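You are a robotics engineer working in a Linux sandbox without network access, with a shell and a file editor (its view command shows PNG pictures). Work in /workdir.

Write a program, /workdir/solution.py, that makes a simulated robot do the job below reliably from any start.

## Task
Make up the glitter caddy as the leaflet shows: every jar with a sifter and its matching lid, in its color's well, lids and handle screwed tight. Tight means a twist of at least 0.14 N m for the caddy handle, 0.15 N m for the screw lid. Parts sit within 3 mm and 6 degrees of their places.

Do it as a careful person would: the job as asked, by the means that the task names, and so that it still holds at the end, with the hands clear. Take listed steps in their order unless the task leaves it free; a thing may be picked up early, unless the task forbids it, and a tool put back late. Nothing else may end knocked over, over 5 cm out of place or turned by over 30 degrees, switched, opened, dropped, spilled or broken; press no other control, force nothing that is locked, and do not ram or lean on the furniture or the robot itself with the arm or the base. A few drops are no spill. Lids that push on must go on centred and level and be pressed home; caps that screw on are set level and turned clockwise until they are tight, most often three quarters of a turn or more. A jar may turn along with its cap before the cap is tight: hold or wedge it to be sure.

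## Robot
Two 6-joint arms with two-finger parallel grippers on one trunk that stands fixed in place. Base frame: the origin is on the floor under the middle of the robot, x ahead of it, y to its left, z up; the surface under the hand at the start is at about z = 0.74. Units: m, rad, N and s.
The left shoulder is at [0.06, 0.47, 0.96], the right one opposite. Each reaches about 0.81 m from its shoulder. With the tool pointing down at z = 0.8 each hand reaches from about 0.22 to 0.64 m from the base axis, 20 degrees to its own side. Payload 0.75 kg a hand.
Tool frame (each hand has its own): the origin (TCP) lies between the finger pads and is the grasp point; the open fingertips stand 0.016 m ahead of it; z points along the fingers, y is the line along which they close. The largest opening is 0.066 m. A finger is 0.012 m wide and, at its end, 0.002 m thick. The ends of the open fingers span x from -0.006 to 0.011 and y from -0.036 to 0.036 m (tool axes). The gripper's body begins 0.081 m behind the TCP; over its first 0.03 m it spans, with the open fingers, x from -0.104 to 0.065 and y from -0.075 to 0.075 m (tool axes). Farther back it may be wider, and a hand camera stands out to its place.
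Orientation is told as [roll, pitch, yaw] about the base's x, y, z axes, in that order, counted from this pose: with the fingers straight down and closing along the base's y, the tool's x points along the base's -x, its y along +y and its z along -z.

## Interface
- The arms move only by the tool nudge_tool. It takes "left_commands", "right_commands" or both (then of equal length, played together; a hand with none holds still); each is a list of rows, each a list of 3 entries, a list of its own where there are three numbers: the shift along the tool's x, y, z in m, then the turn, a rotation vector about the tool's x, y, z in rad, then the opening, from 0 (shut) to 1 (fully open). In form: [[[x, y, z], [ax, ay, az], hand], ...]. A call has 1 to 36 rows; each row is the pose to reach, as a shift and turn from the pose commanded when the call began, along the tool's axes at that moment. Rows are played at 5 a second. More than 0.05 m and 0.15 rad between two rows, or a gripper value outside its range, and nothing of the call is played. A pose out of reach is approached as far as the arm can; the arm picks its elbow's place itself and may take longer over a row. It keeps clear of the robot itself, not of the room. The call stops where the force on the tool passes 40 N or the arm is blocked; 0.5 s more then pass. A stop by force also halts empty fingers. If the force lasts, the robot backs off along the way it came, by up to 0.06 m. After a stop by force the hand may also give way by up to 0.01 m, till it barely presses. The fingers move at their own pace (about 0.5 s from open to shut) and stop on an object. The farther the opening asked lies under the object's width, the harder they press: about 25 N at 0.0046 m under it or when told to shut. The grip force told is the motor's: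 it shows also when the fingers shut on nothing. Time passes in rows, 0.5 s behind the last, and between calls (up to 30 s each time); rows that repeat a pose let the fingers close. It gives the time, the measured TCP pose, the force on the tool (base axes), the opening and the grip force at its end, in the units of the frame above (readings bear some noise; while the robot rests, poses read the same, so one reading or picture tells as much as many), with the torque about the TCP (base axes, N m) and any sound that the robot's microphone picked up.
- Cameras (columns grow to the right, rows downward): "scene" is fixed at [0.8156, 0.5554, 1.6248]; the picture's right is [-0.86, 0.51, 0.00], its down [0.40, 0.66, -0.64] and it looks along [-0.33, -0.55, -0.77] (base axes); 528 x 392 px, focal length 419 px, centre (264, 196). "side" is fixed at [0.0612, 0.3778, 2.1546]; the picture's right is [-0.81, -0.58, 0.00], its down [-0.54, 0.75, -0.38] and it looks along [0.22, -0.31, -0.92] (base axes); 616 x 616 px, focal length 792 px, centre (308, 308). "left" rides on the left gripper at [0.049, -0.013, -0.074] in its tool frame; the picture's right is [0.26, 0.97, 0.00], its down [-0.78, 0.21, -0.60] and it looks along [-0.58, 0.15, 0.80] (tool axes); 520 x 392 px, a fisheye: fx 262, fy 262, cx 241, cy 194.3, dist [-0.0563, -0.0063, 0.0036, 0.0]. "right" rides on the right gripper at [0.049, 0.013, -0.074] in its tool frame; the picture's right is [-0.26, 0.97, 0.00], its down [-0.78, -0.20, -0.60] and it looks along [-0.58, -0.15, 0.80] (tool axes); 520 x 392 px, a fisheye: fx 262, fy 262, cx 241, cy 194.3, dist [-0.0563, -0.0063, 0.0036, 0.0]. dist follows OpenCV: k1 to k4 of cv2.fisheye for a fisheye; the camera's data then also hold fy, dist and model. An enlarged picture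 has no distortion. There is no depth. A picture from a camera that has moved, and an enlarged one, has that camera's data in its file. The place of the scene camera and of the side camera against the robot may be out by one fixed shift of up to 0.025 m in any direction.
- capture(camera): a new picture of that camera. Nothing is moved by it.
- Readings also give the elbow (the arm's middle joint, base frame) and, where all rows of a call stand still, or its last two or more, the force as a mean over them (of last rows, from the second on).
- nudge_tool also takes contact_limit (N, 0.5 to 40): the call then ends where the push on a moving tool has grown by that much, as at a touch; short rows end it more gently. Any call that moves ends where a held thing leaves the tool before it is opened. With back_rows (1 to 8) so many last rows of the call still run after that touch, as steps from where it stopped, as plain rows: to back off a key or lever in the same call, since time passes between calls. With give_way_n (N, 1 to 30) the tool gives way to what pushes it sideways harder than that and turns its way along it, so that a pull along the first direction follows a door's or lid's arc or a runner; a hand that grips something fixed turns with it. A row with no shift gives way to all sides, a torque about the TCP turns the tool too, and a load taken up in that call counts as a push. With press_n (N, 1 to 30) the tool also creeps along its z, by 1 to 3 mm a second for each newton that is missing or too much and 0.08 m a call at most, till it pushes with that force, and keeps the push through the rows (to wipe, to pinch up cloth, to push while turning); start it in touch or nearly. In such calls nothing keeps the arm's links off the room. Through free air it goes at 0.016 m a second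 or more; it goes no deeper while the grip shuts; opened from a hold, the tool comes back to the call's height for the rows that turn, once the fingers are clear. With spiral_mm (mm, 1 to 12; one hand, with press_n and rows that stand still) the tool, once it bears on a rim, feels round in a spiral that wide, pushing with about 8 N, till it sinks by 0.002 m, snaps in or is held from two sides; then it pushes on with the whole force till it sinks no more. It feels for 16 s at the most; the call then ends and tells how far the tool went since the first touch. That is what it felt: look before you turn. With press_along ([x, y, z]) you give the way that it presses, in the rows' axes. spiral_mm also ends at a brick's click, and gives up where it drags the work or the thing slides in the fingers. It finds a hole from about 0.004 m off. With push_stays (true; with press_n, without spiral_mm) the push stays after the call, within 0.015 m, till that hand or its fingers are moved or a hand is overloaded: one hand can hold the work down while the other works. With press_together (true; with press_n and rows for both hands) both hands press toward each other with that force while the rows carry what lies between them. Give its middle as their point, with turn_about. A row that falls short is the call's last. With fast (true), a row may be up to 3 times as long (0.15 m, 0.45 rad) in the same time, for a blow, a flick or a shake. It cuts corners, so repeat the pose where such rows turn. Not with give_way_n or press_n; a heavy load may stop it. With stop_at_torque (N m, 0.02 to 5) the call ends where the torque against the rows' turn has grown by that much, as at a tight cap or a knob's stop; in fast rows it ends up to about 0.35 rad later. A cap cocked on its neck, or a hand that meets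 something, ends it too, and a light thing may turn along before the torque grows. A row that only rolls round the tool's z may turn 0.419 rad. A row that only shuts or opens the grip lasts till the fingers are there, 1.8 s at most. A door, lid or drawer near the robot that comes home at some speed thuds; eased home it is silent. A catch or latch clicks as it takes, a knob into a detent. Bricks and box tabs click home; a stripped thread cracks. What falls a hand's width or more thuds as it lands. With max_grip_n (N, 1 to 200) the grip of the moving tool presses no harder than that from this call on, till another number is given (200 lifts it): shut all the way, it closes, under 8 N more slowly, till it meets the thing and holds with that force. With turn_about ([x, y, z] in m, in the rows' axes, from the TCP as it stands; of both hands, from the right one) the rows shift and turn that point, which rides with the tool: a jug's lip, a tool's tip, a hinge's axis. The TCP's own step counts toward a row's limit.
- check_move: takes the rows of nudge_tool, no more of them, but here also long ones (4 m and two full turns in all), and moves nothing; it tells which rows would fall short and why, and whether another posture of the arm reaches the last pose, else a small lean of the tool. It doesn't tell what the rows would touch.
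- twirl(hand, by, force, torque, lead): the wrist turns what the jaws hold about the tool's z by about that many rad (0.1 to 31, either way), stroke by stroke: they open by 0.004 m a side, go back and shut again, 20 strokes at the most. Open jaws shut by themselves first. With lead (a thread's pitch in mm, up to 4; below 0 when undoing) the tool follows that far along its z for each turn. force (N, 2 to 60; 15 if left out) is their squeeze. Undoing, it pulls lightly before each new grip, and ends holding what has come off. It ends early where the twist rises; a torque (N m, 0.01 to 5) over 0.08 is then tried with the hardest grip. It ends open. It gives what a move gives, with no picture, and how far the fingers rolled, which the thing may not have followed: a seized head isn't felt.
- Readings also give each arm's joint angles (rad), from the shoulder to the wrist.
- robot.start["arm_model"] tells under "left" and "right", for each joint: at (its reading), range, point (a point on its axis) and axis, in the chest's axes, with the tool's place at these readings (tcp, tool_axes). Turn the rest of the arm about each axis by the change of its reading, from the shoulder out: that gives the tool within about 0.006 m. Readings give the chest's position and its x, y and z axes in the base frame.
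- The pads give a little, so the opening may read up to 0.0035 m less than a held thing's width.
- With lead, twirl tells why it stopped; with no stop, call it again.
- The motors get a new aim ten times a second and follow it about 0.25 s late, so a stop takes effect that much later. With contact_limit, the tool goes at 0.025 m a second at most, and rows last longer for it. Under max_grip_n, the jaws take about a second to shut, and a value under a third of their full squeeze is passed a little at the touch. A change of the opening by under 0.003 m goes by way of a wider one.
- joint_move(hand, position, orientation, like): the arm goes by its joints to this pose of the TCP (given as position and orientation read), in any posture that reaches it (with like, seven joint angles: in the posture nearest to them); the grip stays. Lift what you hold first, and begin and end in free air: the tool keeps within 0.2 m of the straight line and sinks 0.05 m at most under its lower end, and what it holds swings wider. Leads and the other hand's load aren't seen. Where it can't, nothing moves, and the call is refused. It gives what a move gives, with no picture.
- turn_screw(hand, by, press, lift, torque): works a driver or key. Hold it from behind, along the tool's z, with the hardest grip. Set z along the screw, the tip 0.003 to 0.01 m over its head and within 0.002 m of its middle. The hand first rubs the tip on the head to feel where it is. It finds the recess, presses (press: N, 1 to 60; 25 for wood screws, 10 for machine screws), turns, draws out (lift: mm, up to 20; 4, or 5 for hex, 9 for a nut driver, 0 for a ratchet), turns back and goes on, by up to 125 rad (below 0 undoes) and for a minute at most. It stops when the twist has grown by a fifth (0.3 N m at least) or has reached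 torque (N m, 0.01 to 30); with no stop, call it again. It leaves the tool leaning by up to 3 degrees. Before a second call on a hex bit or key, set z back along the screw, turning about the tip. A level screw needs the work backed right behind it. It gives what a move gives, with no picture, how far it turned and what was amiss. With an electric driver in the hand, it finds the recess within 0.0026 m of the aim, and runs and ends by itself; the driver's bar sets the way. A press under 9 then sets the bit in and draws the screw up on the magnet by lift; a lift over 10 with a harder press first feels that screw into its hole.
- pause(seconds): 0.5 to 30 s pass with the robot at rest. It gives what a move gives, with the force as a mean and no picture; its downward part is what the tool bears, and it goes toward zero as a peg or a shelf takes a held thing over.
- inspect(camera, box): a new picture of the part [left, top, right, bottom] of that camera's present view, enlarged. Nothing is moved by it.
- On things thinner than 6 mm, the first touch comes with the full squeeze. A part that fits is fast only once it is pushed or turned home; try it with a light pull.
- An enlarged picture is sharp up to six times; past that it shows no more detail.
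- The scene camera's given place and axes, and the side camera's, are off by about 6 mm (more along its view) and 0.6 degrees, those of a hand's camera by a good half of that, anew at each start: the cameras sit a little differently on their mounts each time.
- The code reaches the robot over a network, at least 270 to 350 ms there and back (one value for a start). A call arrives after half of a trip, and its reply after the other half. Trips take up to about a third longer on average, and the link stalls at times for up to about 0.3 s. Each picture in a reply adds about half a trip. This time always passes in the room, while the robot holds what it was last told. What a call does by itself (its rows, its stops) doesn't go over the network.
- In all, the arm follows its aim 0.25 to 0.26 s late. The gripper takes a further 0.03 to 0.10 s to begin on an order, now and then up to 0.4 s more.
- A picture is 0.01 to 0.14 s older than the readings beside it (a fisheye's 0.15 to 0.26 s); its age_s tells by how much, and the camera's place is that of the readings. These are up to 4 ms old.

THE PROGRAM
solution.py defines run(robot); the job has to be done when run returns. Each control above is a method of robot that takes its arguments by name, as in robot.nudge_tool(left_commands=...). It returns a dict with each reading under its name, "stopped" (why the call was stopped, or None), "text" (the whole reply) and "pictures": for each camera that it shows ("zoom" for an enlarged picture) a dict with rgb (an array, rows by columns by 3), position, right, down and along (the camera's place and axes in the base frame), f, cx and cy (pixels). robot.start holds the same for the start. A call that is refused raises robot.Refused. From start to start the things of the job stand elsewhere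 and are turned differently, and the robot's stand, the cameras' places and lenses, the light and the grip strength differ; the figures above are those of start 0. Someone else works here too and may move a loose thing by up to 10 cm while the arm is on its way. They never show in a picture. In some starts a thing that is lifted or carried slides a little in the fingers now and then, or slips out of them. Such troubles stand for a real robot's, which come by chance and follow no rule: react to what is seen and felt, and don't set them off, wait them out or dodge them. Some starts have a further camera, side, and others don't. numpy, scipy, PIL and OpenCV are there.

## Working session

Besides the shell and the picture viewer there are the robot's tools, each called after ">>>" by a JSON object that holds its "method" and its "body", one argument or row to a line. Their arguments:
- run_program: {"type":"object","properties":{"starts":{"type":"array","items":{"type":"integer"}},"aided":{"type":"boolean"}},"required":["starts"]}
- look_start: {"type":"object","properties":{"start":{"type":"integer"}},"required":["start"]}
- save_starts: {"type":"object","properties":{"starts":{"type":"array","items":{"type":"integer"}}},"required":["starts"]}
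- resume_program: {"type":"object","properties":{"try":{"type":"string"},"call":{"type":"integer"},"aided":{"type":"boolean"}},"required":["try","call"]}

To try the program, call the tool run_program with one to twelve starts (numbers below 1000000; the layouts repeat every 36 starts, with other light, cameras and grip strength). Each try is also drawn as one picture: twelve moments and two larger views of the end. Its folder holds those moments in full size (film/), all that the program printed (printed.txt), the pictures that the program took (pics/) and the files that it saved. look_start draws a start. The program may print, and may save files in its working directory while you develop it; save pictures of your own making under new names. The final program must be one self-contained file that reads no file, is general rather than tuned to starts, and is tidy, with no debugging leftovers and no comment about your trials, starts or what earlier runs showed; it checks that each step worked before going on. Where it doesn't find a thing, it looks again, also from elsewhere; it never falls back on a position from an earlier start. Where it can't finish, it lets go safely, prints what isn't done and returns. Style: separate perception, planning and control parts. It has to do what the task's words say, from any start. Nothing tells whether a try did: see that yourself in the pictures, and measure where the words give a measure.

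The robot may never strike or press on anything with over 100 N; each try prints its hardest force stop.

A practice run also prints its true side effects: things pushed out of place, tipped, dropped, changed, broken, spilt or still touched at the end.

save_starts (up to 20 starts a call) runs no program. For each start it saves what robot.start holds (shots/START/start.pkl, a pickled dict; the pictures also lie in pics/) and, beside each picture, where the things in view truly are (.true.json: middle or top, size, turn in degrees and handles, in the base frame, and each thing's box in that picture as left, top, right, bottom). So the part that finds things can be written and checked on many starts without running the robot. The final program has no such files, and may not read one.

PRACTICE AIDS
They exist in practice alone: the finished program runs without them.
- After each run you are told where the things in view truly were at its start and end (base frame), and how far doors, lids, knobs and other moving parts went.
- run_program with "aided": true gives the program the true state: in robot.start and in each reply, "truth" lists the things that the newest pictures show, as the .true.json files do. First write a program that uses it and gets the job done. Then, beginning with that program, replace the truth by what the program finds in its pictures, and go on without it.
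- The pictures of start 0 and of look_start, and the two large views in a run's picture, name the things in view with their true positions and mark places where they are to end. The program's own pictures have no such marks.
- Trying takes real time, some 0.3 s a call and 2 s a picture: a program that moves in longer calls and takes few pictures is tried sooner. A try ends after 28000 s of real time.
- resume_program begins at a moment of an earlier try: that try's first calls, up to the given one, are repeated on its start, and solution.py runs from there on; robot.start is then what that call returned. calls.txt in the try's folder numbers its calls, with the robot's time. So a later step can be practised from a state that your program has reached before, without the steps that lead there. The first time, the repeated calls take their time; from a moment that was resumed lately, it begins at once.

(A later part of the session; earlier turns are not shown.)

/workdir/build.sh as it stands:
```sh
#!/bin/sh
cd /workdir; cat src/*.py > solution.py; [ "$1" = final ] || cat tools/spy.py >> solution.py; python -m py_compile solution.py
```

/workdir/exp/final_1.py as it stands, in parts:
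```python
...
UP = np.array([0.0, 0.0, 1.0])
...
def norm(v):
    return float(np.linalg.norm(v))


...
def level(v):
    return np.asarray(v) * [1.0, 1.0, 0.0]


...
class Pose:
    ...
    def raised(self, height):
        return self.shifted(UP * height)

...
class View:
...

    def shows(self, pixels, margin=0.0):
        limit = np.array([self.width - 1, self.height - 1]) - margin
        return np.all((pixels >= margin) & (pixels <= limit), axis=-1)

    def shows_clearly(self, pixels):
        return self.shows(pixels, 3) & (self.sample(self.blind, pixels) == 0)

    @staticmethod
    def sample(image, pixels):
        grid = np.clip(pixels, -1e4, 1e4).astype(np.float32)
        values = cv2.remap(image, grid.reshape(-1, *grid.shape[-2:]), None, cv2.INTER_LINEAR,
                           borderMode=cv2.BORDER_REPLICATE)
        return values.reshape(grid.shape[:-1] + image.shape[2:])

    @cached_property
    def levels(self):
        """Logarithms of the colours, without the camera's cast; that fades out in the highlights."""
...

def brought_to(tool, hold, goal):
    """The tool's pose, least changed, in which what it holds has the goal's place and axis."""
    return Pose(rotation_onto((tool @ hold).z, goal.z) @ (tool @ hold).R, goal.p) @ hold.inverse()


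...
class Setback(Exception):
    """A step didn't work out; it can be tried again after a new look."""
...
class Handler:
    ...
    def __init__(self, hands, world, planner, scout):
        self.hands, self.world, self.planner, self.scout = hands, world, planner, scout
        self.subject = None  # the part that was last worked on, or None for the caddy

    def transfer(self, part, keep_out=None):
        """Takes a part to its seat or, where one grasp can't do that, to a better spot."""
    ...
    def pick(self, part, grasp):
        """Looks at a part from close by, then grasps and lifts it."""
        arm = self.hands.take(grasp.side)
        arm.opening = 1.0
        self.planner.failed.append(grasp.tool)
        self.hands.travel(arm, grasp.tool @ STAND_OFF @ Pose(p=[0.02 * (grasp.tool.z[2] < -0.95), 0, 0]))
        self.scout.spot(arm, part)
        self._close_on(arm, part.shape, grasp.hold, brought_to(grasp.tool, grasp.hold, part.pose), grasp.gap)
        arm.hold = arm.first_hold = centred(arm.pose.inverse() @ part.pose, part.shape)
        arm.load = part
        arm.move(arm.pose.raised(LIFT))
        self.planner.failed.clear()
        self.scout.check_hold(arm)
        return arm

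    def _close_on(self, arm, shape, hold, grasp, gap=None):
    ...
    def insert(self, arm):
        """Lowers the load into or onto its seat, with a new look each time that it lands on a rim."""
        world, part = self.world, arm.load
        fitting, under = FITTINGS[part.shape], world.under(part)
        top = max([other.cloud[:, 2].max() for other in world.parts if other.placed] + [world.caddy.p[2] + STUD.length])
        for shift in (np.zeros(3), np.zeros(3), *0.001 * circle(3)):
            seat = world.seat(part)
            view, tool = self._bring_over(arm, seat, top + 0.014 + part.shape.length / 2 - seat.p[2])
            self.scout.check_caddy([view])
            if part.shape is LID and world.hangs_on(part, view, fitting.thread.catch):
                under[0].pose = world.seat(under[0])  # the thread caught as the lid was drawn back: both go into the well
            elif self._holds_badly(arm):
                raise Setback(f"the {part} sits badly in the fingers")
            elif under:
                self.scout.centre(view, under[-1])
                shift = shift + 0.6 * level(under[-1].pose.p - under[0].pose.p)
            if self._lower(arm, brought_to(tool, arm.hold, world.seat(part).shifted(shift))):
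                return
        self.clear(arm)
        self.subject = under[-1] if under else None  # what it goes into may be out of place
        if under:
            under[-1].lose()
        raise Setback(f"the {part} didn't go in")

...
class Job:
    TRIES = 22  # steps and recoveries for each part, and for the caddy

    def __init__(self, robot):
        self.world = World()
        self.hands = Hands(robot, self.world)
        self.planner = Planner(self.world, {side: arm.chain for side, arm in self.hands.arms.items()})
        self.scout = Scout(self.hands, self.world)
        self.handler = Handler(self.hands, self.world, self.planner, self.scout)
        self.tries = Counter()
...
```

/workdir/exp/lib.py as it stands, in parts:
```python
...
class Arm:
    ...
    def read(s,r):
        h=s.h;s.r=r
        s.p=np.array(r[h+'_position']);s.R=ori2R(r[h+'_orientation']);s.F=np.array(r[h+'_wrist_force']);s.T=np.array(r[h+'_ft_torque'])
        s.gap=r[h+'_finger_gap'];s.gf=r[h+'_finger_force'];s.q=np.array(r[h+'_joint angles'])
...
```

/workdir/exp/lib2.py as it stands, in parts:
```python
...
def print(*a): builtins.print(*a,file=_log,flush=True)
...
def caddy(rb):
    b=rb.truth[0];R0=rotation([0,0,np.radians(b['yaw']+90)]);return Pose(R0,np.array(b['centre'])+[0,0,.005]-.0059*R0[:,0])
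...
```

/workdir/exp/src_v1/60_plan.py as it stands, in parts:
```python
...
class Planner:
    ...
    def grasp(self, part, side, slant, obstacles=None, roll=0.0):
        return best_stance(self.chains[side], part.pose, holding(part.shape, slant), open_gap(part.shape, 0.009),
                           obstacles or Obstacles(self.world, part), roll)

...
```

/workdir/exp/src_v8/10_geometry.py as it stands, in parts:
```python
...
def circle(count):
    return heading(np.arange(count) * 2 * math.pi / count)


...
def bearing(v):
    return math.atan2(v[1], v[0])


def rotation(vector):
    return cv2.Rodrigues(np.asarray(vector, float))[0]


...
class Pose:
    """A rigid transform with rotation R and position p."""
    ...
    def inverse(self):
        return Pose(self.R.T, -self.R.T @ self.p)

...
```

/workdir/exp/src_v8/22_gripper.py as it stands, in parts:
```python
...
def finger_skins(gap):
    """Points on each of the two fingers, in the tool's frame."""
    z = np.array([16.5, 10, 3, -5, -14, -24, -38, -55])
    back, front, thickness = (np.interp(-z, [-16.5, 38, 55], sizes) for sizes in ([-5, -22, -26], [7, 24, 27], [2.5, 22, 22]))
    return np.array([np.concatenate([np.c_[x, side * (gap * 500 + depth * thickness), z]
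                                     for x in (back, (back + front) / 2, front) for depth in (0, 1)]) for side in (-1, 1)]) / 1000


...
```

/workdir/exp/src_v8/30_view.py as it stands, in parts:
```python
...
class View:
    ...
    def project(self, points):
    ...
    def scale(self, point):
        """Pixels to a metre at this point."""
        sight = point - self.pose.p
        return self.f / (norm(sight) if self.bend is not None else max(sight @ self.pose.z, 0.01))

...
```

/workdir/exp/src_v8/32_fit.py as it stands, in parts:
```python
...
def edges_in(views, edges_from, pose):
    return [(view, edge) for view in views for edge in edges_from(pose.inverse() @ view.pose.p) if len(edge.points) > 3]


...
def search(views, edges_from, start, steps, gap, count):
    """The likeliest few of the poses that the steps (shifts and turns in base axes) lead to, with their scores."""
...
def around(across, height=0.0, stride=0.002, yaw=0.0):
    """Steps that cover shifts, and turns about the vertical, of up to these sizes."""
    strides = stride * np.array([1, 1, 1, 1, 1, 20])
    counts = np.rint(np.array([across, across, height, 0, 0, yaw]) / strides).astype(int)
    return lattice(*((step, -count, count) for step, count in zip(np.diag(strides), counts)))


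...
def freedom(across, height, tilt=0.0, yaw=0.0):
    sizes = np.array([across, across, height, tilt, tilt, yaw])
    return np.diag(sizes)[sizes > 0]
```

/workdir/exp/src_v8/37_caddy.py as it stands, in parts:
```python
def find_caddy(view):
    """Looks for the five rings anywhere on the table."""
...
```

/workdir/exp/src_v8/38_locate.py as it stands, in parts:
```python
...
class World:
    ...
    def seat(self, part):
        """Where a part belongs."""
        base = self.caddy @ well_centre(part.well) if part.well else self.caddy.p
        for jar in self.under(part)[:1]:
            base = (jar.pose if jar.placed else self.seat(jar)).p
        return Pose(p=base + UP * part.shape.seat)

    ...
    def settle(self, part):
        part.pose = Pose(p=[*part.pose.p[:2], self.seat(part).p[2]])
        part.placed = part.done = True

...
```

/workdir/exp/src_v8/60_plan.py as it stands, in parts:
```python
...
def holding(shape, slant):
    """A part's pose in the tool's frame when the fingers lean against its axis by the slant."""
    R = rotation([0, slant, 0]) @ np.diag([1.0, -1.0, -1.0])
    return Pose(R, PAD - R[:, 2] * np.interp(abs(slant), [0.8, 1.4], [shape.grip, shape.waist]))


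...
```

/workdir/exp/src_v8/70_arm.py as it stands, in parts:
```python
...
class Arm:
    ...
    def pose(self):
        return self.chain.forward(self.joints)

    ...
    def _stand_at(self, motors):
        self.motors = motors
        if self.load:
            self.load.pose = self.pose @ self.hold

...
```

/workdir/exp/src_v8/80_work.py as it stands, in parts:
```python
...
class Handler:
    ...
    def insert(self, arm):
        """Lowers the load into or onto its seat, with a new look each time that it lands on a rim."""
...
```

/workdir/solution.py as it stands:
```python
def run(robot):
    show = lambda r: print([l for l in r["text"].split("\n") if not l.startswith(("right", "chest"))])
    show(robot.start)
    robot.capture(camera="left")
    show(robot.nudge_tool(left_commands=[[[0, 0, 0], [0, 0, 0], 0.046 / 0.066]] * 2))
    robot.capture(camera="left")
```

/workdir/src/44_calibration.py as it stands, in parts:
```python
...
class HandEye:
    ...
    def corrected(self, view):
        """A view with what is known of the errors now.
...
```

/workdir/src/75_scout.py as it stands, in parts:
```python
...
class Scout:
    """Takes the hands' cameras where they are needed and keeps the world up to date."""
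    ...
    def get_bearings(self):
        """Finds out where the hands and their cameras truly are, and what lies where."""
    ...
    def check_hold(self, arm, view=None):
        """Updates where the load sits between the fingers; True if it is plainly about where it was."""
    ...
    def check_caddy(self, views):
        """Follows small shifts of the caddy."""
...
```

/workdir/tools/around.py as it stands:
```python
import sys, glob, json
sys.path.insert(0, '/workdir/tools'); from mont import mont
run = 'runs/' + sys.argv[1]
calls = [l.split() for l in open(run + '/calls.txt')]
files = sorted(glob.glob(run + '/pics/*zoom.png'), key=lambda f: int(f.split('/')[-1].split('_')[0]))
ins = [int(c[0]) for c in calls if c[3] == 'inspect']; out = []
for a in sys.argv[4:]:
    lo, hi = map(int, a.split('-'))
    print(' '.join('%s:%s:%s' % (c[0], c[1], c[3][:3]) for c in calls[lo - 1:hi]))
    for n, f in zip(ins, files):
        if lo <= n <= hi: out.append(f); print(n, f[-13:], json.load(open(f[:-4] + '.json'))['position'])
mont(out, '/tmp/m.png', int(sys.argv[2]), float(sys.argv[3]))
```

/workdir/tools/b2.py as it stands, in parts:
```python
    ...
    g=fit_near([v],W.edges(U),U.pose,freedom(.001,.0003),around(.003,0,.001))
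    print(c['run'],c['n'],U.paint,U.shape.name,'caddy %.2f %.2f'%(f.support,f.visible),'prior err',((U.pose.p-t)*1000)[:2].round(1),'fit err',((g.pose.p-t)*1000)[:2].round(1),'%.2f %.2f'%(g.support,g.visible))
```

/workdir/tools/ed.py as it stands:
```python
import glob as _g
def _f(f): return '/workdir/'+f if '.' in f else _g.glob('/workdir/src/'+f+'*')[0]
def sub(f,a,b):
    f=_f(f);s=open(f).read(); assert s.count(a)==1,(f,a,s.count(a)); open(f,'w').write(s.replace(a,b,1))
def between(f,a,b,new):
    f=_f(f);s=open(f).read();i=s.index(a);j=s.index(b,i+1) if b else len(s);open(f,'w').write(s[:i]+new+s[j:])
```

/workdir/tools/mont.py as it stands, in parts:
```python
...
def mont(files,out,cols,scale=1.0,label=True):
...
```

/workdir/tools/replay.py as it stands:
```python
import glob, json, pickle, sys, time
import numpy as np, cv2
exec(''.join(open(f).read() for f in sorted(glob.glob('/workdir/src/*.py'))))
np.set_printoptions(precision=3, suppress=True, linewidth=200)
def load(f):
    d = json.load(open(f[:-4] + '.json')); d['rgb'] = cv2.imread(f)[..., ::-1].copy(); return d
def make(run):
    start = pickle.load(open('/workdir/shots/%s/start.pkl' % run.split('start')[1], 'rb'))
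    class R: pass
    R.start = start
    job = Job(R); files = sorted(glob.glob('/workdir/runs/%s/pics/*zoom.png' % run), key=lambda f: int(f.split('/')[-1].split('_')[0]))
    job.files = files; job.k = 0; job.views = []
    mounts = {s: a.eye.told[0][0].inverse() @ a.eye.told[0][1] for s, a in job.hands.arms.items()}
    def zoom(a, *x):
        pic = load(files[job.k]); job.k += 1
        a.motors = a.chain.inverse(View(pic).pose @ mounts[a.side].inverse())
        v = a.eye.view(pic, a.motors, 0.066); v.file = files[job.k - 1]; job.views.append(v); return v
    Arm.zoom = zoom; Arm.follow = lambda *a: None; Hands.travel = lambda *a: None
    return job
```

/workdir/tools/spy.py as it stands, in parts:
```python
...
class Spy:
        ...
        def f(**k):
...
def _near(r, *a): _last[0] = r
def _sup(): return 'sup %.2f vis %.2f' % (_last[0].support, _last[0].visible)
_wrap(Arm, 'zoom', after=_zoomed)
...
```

```bash
cd /workdir && ./build.sh final && md5sum solution.py && cat > tools/ends.py <<'EOF'
import sys, glob
sys.path.insert(0, '/workdir/tools'); from mont import mont
out = []
for a in sys.argv[1:]:
    for run in sorted(glob.glob('runs/%s*' % a)):
        files = sorted(glob.glob(run + '/pics/*zoom.png'), key=lambda f: int(f.split('/')[-1].split('_')[0]))
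        out.append(files[-1])
mont(out, '/tmp/m.png', 4 if len(out) > 6 else 3, 0.6 if len(out) > 6 else 0.75)
EOF
python tools/ends.py 059 060; awk '{printf "%s", substr($4,1,1); if ($1%100==0) printf " |%s %ds\n",$1,$2}' runs/059_start791/calls.txt
```

```text
9c6e73036508e31e7b0ebd58cfa8e276  solution.py
jnjninininininininininninininninininininininninininnninnnnnininnnnininnnnnnnnnjnnninninnnnnpjnnninin |100 210s
ininnnnnnininnnninninnnnnnininnnnnnnininininininininninnnnnininnnninninnnnnininnnnnnnnnnnninnninnnnn |200 452s
nininnnnnnnnnnnininnnnnnininnnnnnnnnnnnininnnnnininnnnnnnnnnnninnininininnnnnnininininnnnininininini |300 630s
nnnnnnnnininininnnnininininininnnnnnnnininininnnnininininininnnnnnnininininnnnininininininnnnnninini |400 800s
ninnnnininininininnnnnnnininnnnnnininnnnnnininininnnnininininininnnnnnnininininnnnininininininnnnnin |500 972s
inininnnnininininininnnnnnnininininnnnininininininnnnnininnnnnnnnnnninninnnnnininnnninninnnnnnininnn |600 1148s
nnnnnnnnininnnnnnnnnnnininnnnnnnnninninnnnninninnnnnnninnininininnnnnnnnnnninninnnninninnnnnnnninnin |700 1335s
nnnnnnnnnjnninnnnjnninnnnnnjnjnnininnnnninninnnnnnnnnnninnnnnjnninnnnnjnninnnnnjnjnnininnnnnnnnnnnin |800 1552s
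ninnnnnnnjnninnnnnnjnninnnnnjnjnnnninnnnnjnjnnininnnnnnninninnnnnjnninnnnnjnninnnnnjnjnninininininnn |900 1784s
nnnnininnnnnnnjnninnnnnjnninnnnnjnjnnnninnnnnjnjnnnninnnnnjnjnnininnnnninninnnnnjnninnnnnjnninnnnnjn |1000 2026s
ninnnnnjnjnnininininin
```

View /tmp/m.png

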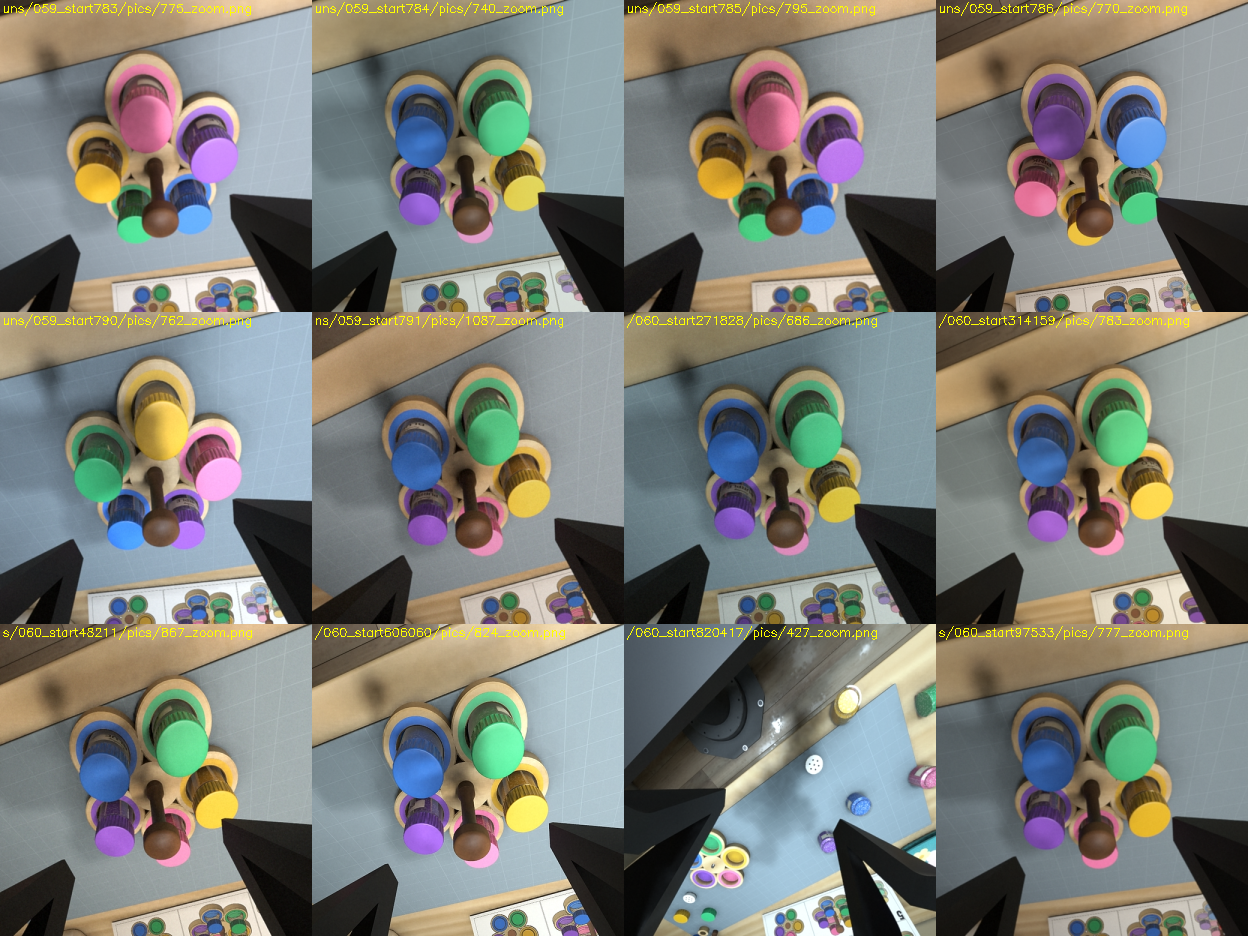

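```bash
cd /workdir && python tools/around.py 059_start791 9 0.27 265-445 | tail -n +2 | awk '{printf "%s%s ", $1, $2}'
```

```text
266/307_zoom.png 268/309_zoom.png 270/312_zoom.png 272/314_zoom.png 279/321_zoom.png 281/323_zoom.png 283/325_zoom.png 285/327_zoom.png 290/333_zoom.png 292/335_zoom.png 294/337_zoom.png 296/339_zoom.png 298/341_zoom.png 300/343_zoom.png 309/353_zoom.png 311/355_zoom.png 313/357_zoom.png 315/359_zoom.png 320/364_zoom.png 322/366_zoom.png 324/368_zoom.png 326/370_zoom.png 328/373_zoom.png 330/375_zoom.png 339/384_zoom.png 341/386_zoom.png 343/388_zoom.png 345/390_zoom.png 350/396_zoom.png 352/398_zoom.png 354/400_zoom.png 356/402_zoom.png 358/404_zoom.png 360/406_zoom.png 368/414_zoom.png 370/416_zoom.png 372/418_zoom.png 374/421_zoom.png 379/426_zoom.png 381/428_zoom.png 383/430_zoom.png 385/432_zoom.png 387/434_zoom.png 389/436_zoom.png 396/443_zoom.png 398/446_zoom.png 400/448_zoom.png 402/450_zoom.png 407/455_zoom.png 409/457_zoom.png 411/459_zoom.png 413/461_zoom.png 415/463_zoom.png 417/465_zoom.png 425/474_zoom.png 427/476_zoom.png 434/483_zoom.png 436/485_zoom.png 443/492_zoom.png 445/494_zoom.png 
```

View /tmp/m.png

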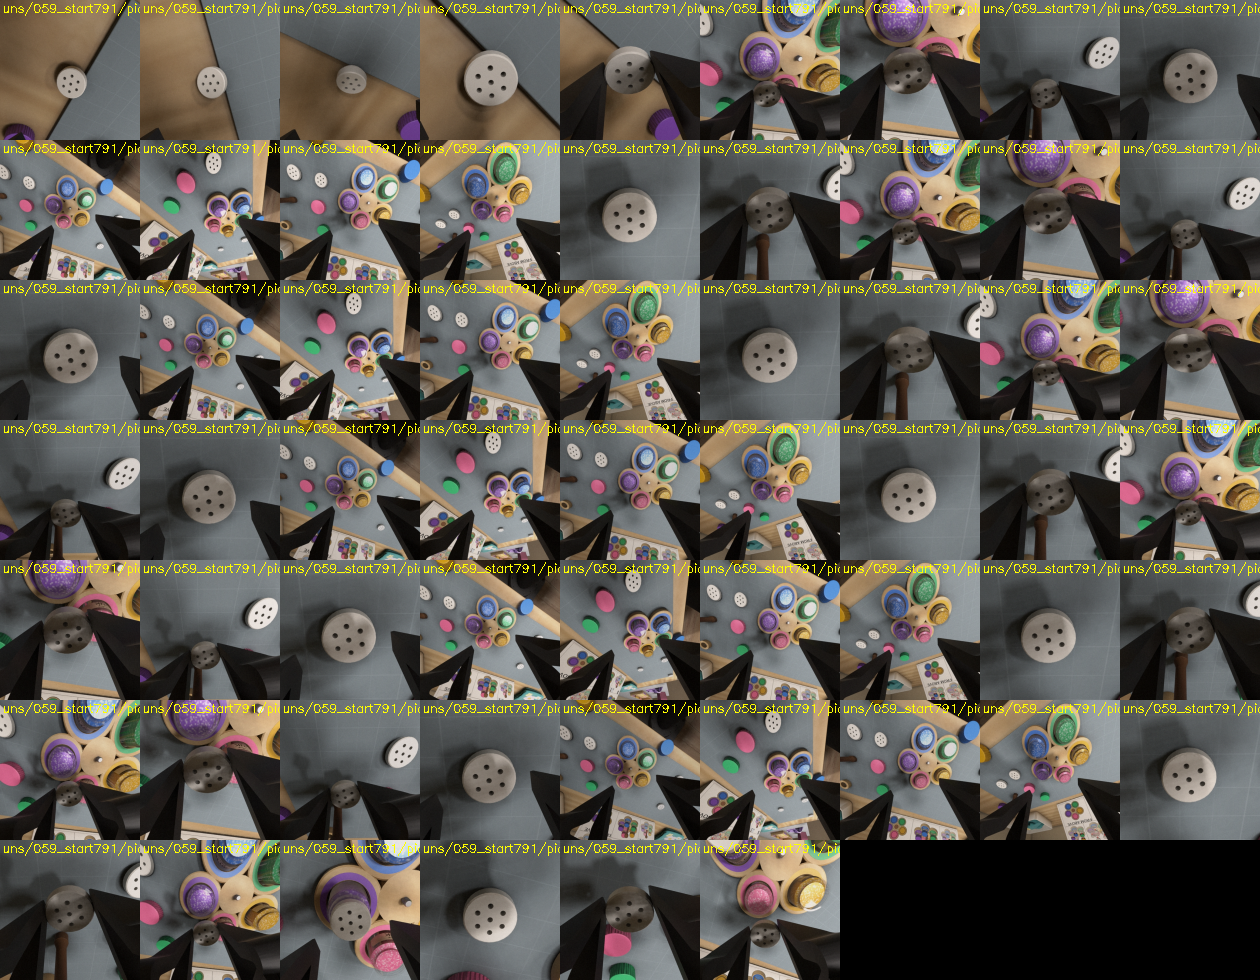

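>>> {"method": "save_starts", "body": {
  "starts": [791]
}}

```text
shots/791: start.pkl, pics/000_scene.true.json, pics/000_right.true.json, pics/000_left.true.json, pics/000_side.true.json
```

```bash
cd /workdir && cat > /tmp/r3.py <<'EOF'
exec(open('/workdir/tools/replay.py').read())
job = make('059_start791')
Scout._take_stock = lambda *a: None
job.scout.get_bearings()
W = job.world; arm = job.hands.arms['right']; S = job.scout
print('pics', job.k, 'caddy', W.caddy.p, {s: (a.eye.cast, a.eye.errors * np.r_[[57.3] * 6, [1000] * 3, [57.3] * 3]) for s, a in job.hands.arms.items()})
def pic(n, gap=.066):
    job.k = [i for i, f in enumerate(job.files) if f.endswith('/%03d_zoom.png' % n)][0]
    v = arm.zoom(); v.gap = gap; v = arm.eye.corrected(v); arm.gap = gap; arm._stand_at(v.motors); return v
v = pic(335); r = find_caddy(v); W.caddy = Pose(rotation(UP * bearing(r.pose.R[:, 0])), [*r.pose.p[:2], W.caddy.p[2]]); S.check_caddy([v])
for j in W.jars: j.pose = W.seat(j); W.settle(j)
last = []; _fn = fit_near
def fit_near(*a): last.append(_fn(*a)); return last[-1]
part = W.sifters[4]; ims = []
def draw(v):
    im = v.rgb[..., ::-1].copy(); im = np.uint8(np.clip(im * 1.8, 0, 255))
    for _, e in edges_in([v], part.edges, part.pose):
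        for p in v.project(part.pose @ e.points): cv2.circle(im, tuple(np.int32(np.rint(p))), 1, (0, 255, 0) if e.paint else (0, 0, 255), -1)
    c = v.project(part.pose.p); h = .032 * v.scale(part.pose.p)
    ims.append(cv2.warpAffine(im, np.float32([[150 / h, 0, 150 - c[0] * 150 / h], [0, 150 / h, 150 - c[1] * 150 / h]]), (300, 300)))
bare = lambda: 1000 * (np.min(arm.hold.inverse() @ finger_skins(arm.gap) @ UP) + SIFTER.length / 2)
tell = lambda w: print('  ', w, 'sup %.2f' % last[-1].support, 'hold', arm.hold.p * 1000, np.degrees(arm.hold.z[:2]), 'bare %.1f' % bare())
for a, b, c in ((343, 353, 355), (375, 384, 386), (406, 414, 416), (436, 443, 446), (465, 474, 476)):
    arm.load = None; v = pic(a)
    ray = v.pose.R @ np.r_[(np.array([v.width, v.height]) / 2 - v.centre) / v.f, 1]
    part.pose = Pose(p=v.pose.p + ray * (MAT_TOP + .0077 - v.pose.p[2]) / ray[2])
    for _ in range(2): part.pose = fit_near([v], part.edges, Pose(p=[*part.pose.p[:2], MAT_TOP + .0077]), freedom(0.003, 0.0015, 0.03, 0.03), around(0.008, 0.002)).pose
    print(a, 'spot', part.pose.p, '%.2f' % last[-1].support)
    arm.hold = arm.first_hold = holding(SIFTER, 0); arm.load = part; tell('nominal')
    v = pic(b, .0345); S.check_hold(arm, v); tell('lift'); draw(v)
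    v = pic(c, .0345); S.check_hold(arm, v); tell('over'); draw(v)
    try: S.check_caddy([v])
    except Setback as e: print(e)
    print('   caddy %.2f' % last[-1].support)
sys.path.insert(0, 'tools'); from mont import mont
mont(ims[:8], '/tmp/m.png', 4, 1)
EOF
python /tmp/r3.py
```

```text
pics 22 caddy [ 0.528 -0.043  0.77 ] {'right': (array([0.033, 0.007]), array([ 1.527,  0.276, -0.57 , -1.002, -0.973, -1.01 , -4.006, -2.85 , -2.972,  0.024, -0.027,  0.005])), 'left': (array([ 0.015, -0.004]), array([-0.117,  0.119, -0.027,  2.906,  2.828, -3.614,  2.054, -0.281,  6.66 , -0.038, -0.092, -0.116]))}
343 spot [ 0.439 -0.369  0.756] 1.07
   nominal sup 1.07 hold [ 0.   0.  15.8] [0. 0.] bare 7.0
   lift sup 0.98 hold [-0.817 -0.176 12.191] [0.197 0.068] bare 3.4
   over sup 0.80 hold [-0.702 -0.13  12.15 ] [-3.115 -0.004] bare 2.9
   caddy 0.84
375 spot [ 0.44  -0.369  0.757] 1.11
   nominal sup 1.11 hold [ 0.   0.  15.8] [0. 0.] bare 7.0
   lift sup 0.74 hold [-1.107 -0.242 11.184] [-3.108 -0.65 ] bare 1.7
   over sup 0.94 hold [-0.76  -0.29   9.509] [-5.697 -0.26 ] bare -0.1
   caddy 0.86
406 spot [ 0.438 -0.368  0.757] 1.08
   nominal sup 1.08 hold [ 0.   0.  15.8] [0. 0.] bare 7.0
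   lift sup 1.01 hold [-2.722 -0.132 11.74 ] [0.615 0.207] bare 2.8
   over sup 0.83 hold [-2.9   -0.143 12.101] [-0.746  0.166] bare 3.1
   caddy 0.84
436 spot [ 0.44  -0.368  0.757] 1.10
   nominal sup 1.10 hold [ 0.   0.  15.8] [0. 0.] bare 7.0
   lift sup 0.91 hold [-4.237 -0.2   12.672] [2.034 0.122] bare 3.8
   over sup 0.85 hold [-3.738 -0.1   11.895] [-0.235  0.082] bare 3.0
   caddy 0.83
465 spot [ 0.439 -0.368  0.757] 1.07
   nominal sup 1.07 hold [ 0.   0.  15.8] [0. 0.] bare 7.0
   lift sup 0.98 hold [-2.348 -0.079 12.655] [-0.286  0.207] bare 3.7
   over sup 0.88 hold [-2.949 -0.143 13.585] [-1.489  0.081] bare 4.5
   caddy 0.84
```

View /tmp/m.png

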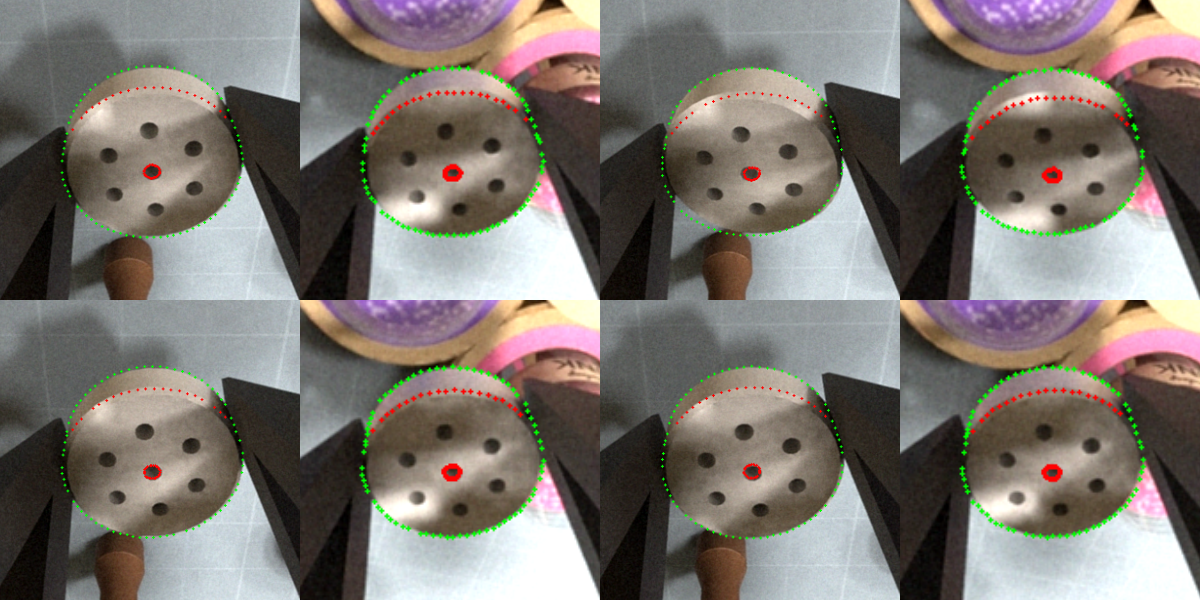

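```bash
cd /workdir && grep -c "sits badly" runs/0{47,48,50,57,58}_*/log.txt | grep -v ":0"; grep -h SETBACK runs/0{47,48,50,57,58}_*/log.txt | sed 's/SETBACK #[0-9]* //; s/ sup .*//; s/ for the [a-z]* well//' | sort | uniq -c | sort -rn; python - <<'EOF'
import glob,re,numpy as np
np.set_printoptions(precision=1,suppress=True,linewidth=200)
for f in sorted(sum([glob.glob('runs/%s_*/log.txt'%r) for r in ('047','048','050','057','058')],[])):
    cur=None;out=[]
    for l in open(f):
        if l.startswith('PICK'): cur=('sifter' in l and 'seat' in l and ('R' if ' right ' in l else 'L'))
        if l.startswith(' hold') and cur:
            z=float(re.search(r'grip pt \[(.*?)\]',l).group(1).split()[2]); out.append('%s%.1f'%(cur,z-9))
    print(f[5:-8],' '.join(out))
EOF
```

```text
runs/048_start743/log.txt:3
runs/050_start757/log.txt:1
runs/050_start762/log.txt:1
runs/050_start764/log.txt:1
runs/057_start766/log.txt:2
runs/058_start777/log.txt:3
     11 the sifter wasn't found
     11 the jar isn't where it was
      8 the sifter sits badly in the fingers
      8 the sifter isn't where it was
      8 the sifter didn't go in
      3 the lid sits badly in the fingers
      3 the lid isn't where it was
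      2 too many tries with the sifter
      2 the lid didn't get tight
      2 the jar slipped out of the fingers
      2 the handle isn't where it was
      1 the lid didn't go in
      1 the jar wasn't found
      1 the jar can't be set down as it is held
      1 the fingers missed the sifter
      1 the fingers missed the lid
047_start365 R0.7 R0.9 R-0.8 R-0.3 R-0.9 R-0.4 R2.2 R2.7 R2.9 R2.1 R2.7
047_start378 R-1.2 R-1.0 R-0.8 R-0.9 R-1.5 R-0.6 L0.6 L1.4 L-0.5 L0.0
047_start380 R-0.6 R0.2 R-0.1 R0.6 R-1.2 R-1.1 R-0.8 R-0.1 L-0.6 L-0.1
047_start384 R0.7 R-0.5 R-1.4 R-0.2 R0.4 R0.8 R-1.5 R-1.5 R3.1 R4.3 R-0.9 R-0.4 R2.1 R2.6
047_start391 R-0.8 R-0.1 R0.9 R1.1 R1.1 R0.3 L1.8 L2.3 L3.5 L-1.3 L-1.0
047_start392 R1.8 R2.1 R-0.1 R0.2 R0.5 R0.5 R-0.3 R-0.3 R-0.2 R0.3
048_start720 R-1.7 R-1.3 R0.4 R0.9 R0.8 R0.9 R1.2 R1.5 R-1.8 R-0.3 R0.2 R1.2 L2.5 L1.3
048_start723 R-3.0 R-2.4 R-0.7 R-2.6 L-0.1 L1.6 L-0.1 L0.4 L-0.3 L1.5
048_start724 R2.7 R3.5 R-0.9 R-0.4 R1.2 R1.7 L-0.1 L0.1 L-1.3 L-1.5
048_start733 R1.2 R1.3 R-0.1 R0.3 R-1.4 R-1.2 L0.1 L1.2 L-0.1 L1.7
048_start743 R0.5 R0.8 R-2.4 R-2.4 R2.5 R3.7 R3.8 R4.2 R4.4 R4.6 R3.1 R3.5 R-1.0 R-1.1 R-1.5 R0.1 R0.6 R0.0 R0.2 R1.8 R-0.8 R1.5 R0.5 R-0.2 R-0.4 R-0.1 R-0.2 R-0.4 R-2.0 R-1.9 R-1.9 R-1.3 R-1.0 R-0.8 R-1.2 R0.1 R-0.6 R-0.7 R-0.2 R-0.4 R-0.2 R-0.1 R-0.3 R-0.2 R-1.6 R-1.8 R-1.8 R-1.9 R1.2 R2.8 R4.2 R4.2 R0.3 R0.7 R1.3 R2.4 R2.2 R3.6 R2.6 R2.5 R-2.3 R-2.5 R-2.9 R-0.3 R-0.8 R-2.2 R-2.6 R-2.6 R-2.7 R-2.5 R-2.4 R-1.8 R-1.8 R-1.9 R-0.4 R0.5 R0.8 R-0.2 R-0.6 R0.0 R2.7 R5.0 R6.4 R7.7 R6.9 R5.4 R6.7
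048_start753 R-1.8 R-0.6 R0.3 R0.8 R-2.6 R-2.9 R-0.9 R-0.9 R-0.8 R1.5 R2.5
050_start757 R-1.0 R-1.9 R1.2 R1.5 R1.6 R1.6 R-0.3 R-0.3 R3.2 R2.3 R1.8 R2.5
050_start758 R-1.0 R-0.2 R-2.1 R-0.7 L2.2 L3.2 L0.7 L0.6 L-1.2 L-1.2
050_start762 R-2.5 R-2.4 R-1.0 R-2.4 R-2.8 R-1.9 R3.1 R3.8 L-4.4 L-3.7 L-3.0 L-2.6 R1.6 R2.9
050_start763 R-0.5 R0.2 R0.0 R0.1 R-0.1 R1.3 R1.6 R2.1 R2.4 L-0.6 L-0.5
050_start764 R-0.3 R-0.2 R-1.0 R-0.7 R-3.2 R-2.8 L1.1 L1.1 L-1.0 L-0.6
050_start765 R-1.4 R-0.6 R0.4 R0.3 R-1.3 R-1.8 R-1.5 L-0.1 L0.0 L-1.8 L0.2
057_start766 R0.3 R0.3 R-0.9 R-0.6 R-0.6 L-0.7 L-0.1 L0.4 L-5.1 L-3.3 L-3.1 L-4.3 L-0.7 L-0.7 L-4.0 L-3.8 L-3.5 L-2.7 L-2.2 L-2.0
057_start767 R0.1 R0.6 R-0.9 R-0.8 R1.2 R0.6 R0.4 R0.9 L-2.3 L-0.4
057_start768 R-0.4 R1.9 R-1.8 R-1.6 R1.1 R1.2 L-0.5 L-0.4 L-1.3 L-1.0 L-0.4
057_start770 R2.5 R3.2 R0.6 R1.5 R-1.5 R1.3 R2.1 R3.7 L0.6 L1.5
057_start771 R-1.2 R-0.3 R-0.5 R-0.2 R-1.9 R-2.5 R1.3 R2.0 L0.2 L1.4
057_start772 R-1.4 R-1.1 R-1.2 R-1.4 R0.9 R0.1 L0.7 L2.9 L-0.8 L0.0
058_start773 R0.8 R1.0 R-1.2 R-0.7 R0.8 R1.8 L-0.4 L0.8 L-0.6 L0.0
058_start775 R-0.7 R0.2 R0.4 R0.4 R0.9 R2.3 R-0.9 R-1.1 R1.4 R2.4
058_start777 R-2.4 R-2.0 R-5.1 R-4.6 R-4.7 R-4.6 R-4.6 R-4.7 R-4.6 R-4.2 R-2.9 R-3.2 R-1.9 R-1.9 R-1.8 R-1.9 R-1.1 L-1.0 L-0.2
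058_start778 R-1.1 R-0.8 R-0.8 R-0.8 R-2.6 R-2.2 R-0.7 R0.2 R-1.7 R-1.8 L-2.6 L-2.4
058_start781 R-0.8 R1.5 R-0.9 R-0.3 R-1.1 R-0.7 L0.5 L0.3 L-0.4 L-0.4
058_start782 R-0.7 R-0.2 R2.4 R3.7 R-1.4 R-1.1 R0.7 R0.8 L-0.2 L0.4
```

```bash
cd /workdir && python - <<'EOF'
exec(open('tools/ed.py').read())
sub('80', '''or None for the caddy
''', '''or None for the caddy
        self.too_deep = Counter()  # how often a part sat too deep in the fingers; it is taken a little higher each time
''')
sub('80', '''        self._close_on(arm, part.shape, grasp.hold, brought_to(grasp.tool, grasp.hold, part.pose), grasp.gap)
''', '''        aim = part.pose.raised(0.0015 * min(self.too_deep[part], 3))
        self._close_on(arm, part.shape, grasp.hold, brought_to(grasp.tool, grasp.hold, aim), grasp.gap)
''')
sub('80', '''            elif self._holds_badly(arm):
                raise Setback(f"the {part} sits badly in the fingers")
''', '''            elif bare_foot(part.shape, arm.hold, arm.gap) < fitting.bare:
                self.too_deep[part] += 1
                raise Setback(f"the {part} sits too deep in the fingers")
            elif fitting.thread and is_askew(part.shape, arm.hold):
                raise Setback(f"the {part} sits askew in the fingers")
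''')
between('80', '''    @staticmethod
    def _holds_badly''', '''    @staticmethod
    def _lower''', '')
sub('60', '''def brought_to(''', '''def bare_foot(shape, hold, gap):
    """How much of a held part stands out below the fingers."""
    return np.min(hold.inverse() @ finger_skins(gap) @ UP) + shape.length / 2


def is_askew(shape, hold):
    """Whether a held part is too far off the wrist's axis to be screwed on."""
    return norm(hold.z[:2]) > 0.08 or norm(level(hold @ (UP * shape.grip))) > 0.0045


def brought_to(''')
sub('90', 'TRIES = 22', 'TRIES = 28')
EOF
./build.sh final && diff exp/final_1.py solution.py; md5sum solution.py; python -m pyflakes solution.py 2>&1 | head; cp solution.py exp/final_2.py; rm -rf exp/src_v9; cp -r src exp/src_v9; df -h . | tail -1
```

```text
1029,1031c1029,1032
<     def balance(self, views):
<         """Takes the camera's colour cast from how it shows the mat."""
<         samples = []
---
>     def balance(self, views, caddy):
>         """Takes the camera's colour cast from how it shows the mat to both sides of the caddy."""
>         ahead, aside, _ = np.moveaxis(np.abs(Grid.POINTS - caddy), -1, 0) / CADDY_RADIUS
>         mat, samples = Grid.POINTS[(ahead < 1.0) & (aside > 1.2) & (aside < 3.5)] + UP * MAT_TOP, [[self.cast]]
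1033,1036c1034,1037
<             tint = np.dstack(chroma(view.levels)) - MAT_CHROMA
<             grey = np.all(np.abs(tint) < [0.09, 0.13], axis=2) & (view.rgb.min(axis=2) > 80) & (view.rgb.max(axis=2) < 190)
<             samples.append(tint[grey] + view.cast)
<         self.cast = np.median(np.concatenate(samples + [[self.cast]]), axis=0)
---
>             pixels = view.project(mat)
>             tints = np.transpose(chroma(view.sample(view.levels, pixels))) - MAT_CHROMA + view.cast
>             samples.append(tints[view.shows_clearly(pixels) & (view.sample(view.rgb, pixels).max(axis=1) < 210)])
>         self.cast = np.median(np.concatenate(samples), axis=0)
1197a1199,1208
> def bare_foot(shape, hold, gap):
>     """How much of a held part stands out below the fingers."""
>     return np.min(hold.inverse() @ finger_skins(gap) @ UP) + shape.length / 2
> 
> 
> def is_askew(shape, hold):
>     """Whether a held part is too far off the wrist's axis to be screwed on."""
>     return norm(hold.z[:2]) > 0.08 or norm(level(hold @ (UP * shape.grip))) > 0.0045
> 
> 
1726d1736
<                 self.hands.working.eye.balance(swept)
1728c1738,1741
<                 sightings += self._tour(self.hands.working, [view for view, _ in sightings[-1:]] or swept)
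---
>                 caddy = max(map(find_caddy, [view for view, _ in sightings[-1:]] or swept), key=lambda fit: fit.support * fit.visible)
>                 if caddy.support > 0.4:
>                     self.hands.working.eye.balance(swept, caddy.pose.p)
>                     sightings += self._tour(self.hands.working, caddy.pose.p)
1741,1743c1754,1756
<     def _tour(self, arm, views):
<         """Sightings of the caddy, which is somewhere in the views, from telling postures."""
<         caddy = max(map(find_caddy, views), key=lambda fit: fit.support * fit.visible)
---
>     @staticmethod
>     def _tour(arm, point):
>         """Sightings of the caddy, which stands at about this point, from telling postures."""
1745c1758
<         for joints in calibration_postures(arm.eye, caddy.pose.p, 6) if caddy.support > 0.4 else ():
---
>         for joints in calibration_postures(arm.eye, point, 6):
1748c1761
<                 view = arm.zoom(caddy.pose.p, radius)
---
>                 view = arm.zoom(point, radius)
1907a1921
>         self.too_deep = Counter()  # how often a part sat too deep in the fingers; it is taken a little higher each time
1943c1957,1958
<         self._close_on(arm, part.shape, grasp.hold, brought_to(grasp.tool, grasp.hold, part.pose), grasp.gap)
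---
>         aim = part.pose.raised(0.0015 * min(self.too_deep[part], 3))
>         self._close_on(arm, part.shape, grasp.hold, brought_to(grasp.tool, grasp.hold, aim), grasp.gap)
2009,2010c2024,2028
<             elif self._holds_badly(arm):
<                 raise Setback(f"the {part} sits badly in the fingers")
---
>             elif bare_foot(part.shape, arm.hold, arm.gap) < fitting.bare:
>                 self.too_deep[part] += 1
>                 raise Setback(f"the {part} sits too deep in the fingers")
>             elif fitting.thread and is_askew(part.shape, arm.hold):
>                 raise Setback(f"the {part} sits askew in the fingers")
2023,2030d2040
<     def _holds_badly(arm):
<         """Whether the load is too far askew for its thread, or so deep in the fingers that they would land first."""
<         shape, fitting = arm.load.shape, FITTINGS[arm.load.shape]
<         askew = norm(arm.hold.z[:2]) > 0.08 or norm(level(arm.hold @ (UP * shape.grip))) > 0.0045
<         bare = np.min(arm.hold.inverse() @ finger_skins(arm.gap) @ UP) + shape.length / 2
<         return bare < fitting.bare or (askew and fitting.thread is not None)
< 
<     @staticmethod
2143c2153
<     TRIES = 22  # steps and recoveries for each part, and for the caddy
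---
>     TRIES = 28  # steps and recoveries for each part, and for the caddy
9db4ccec3d4786c873cb7319c851df06  solution.py
python3.13: No module named pyflakes
/dev/vda        252G  7.7G   74G  10% /
```

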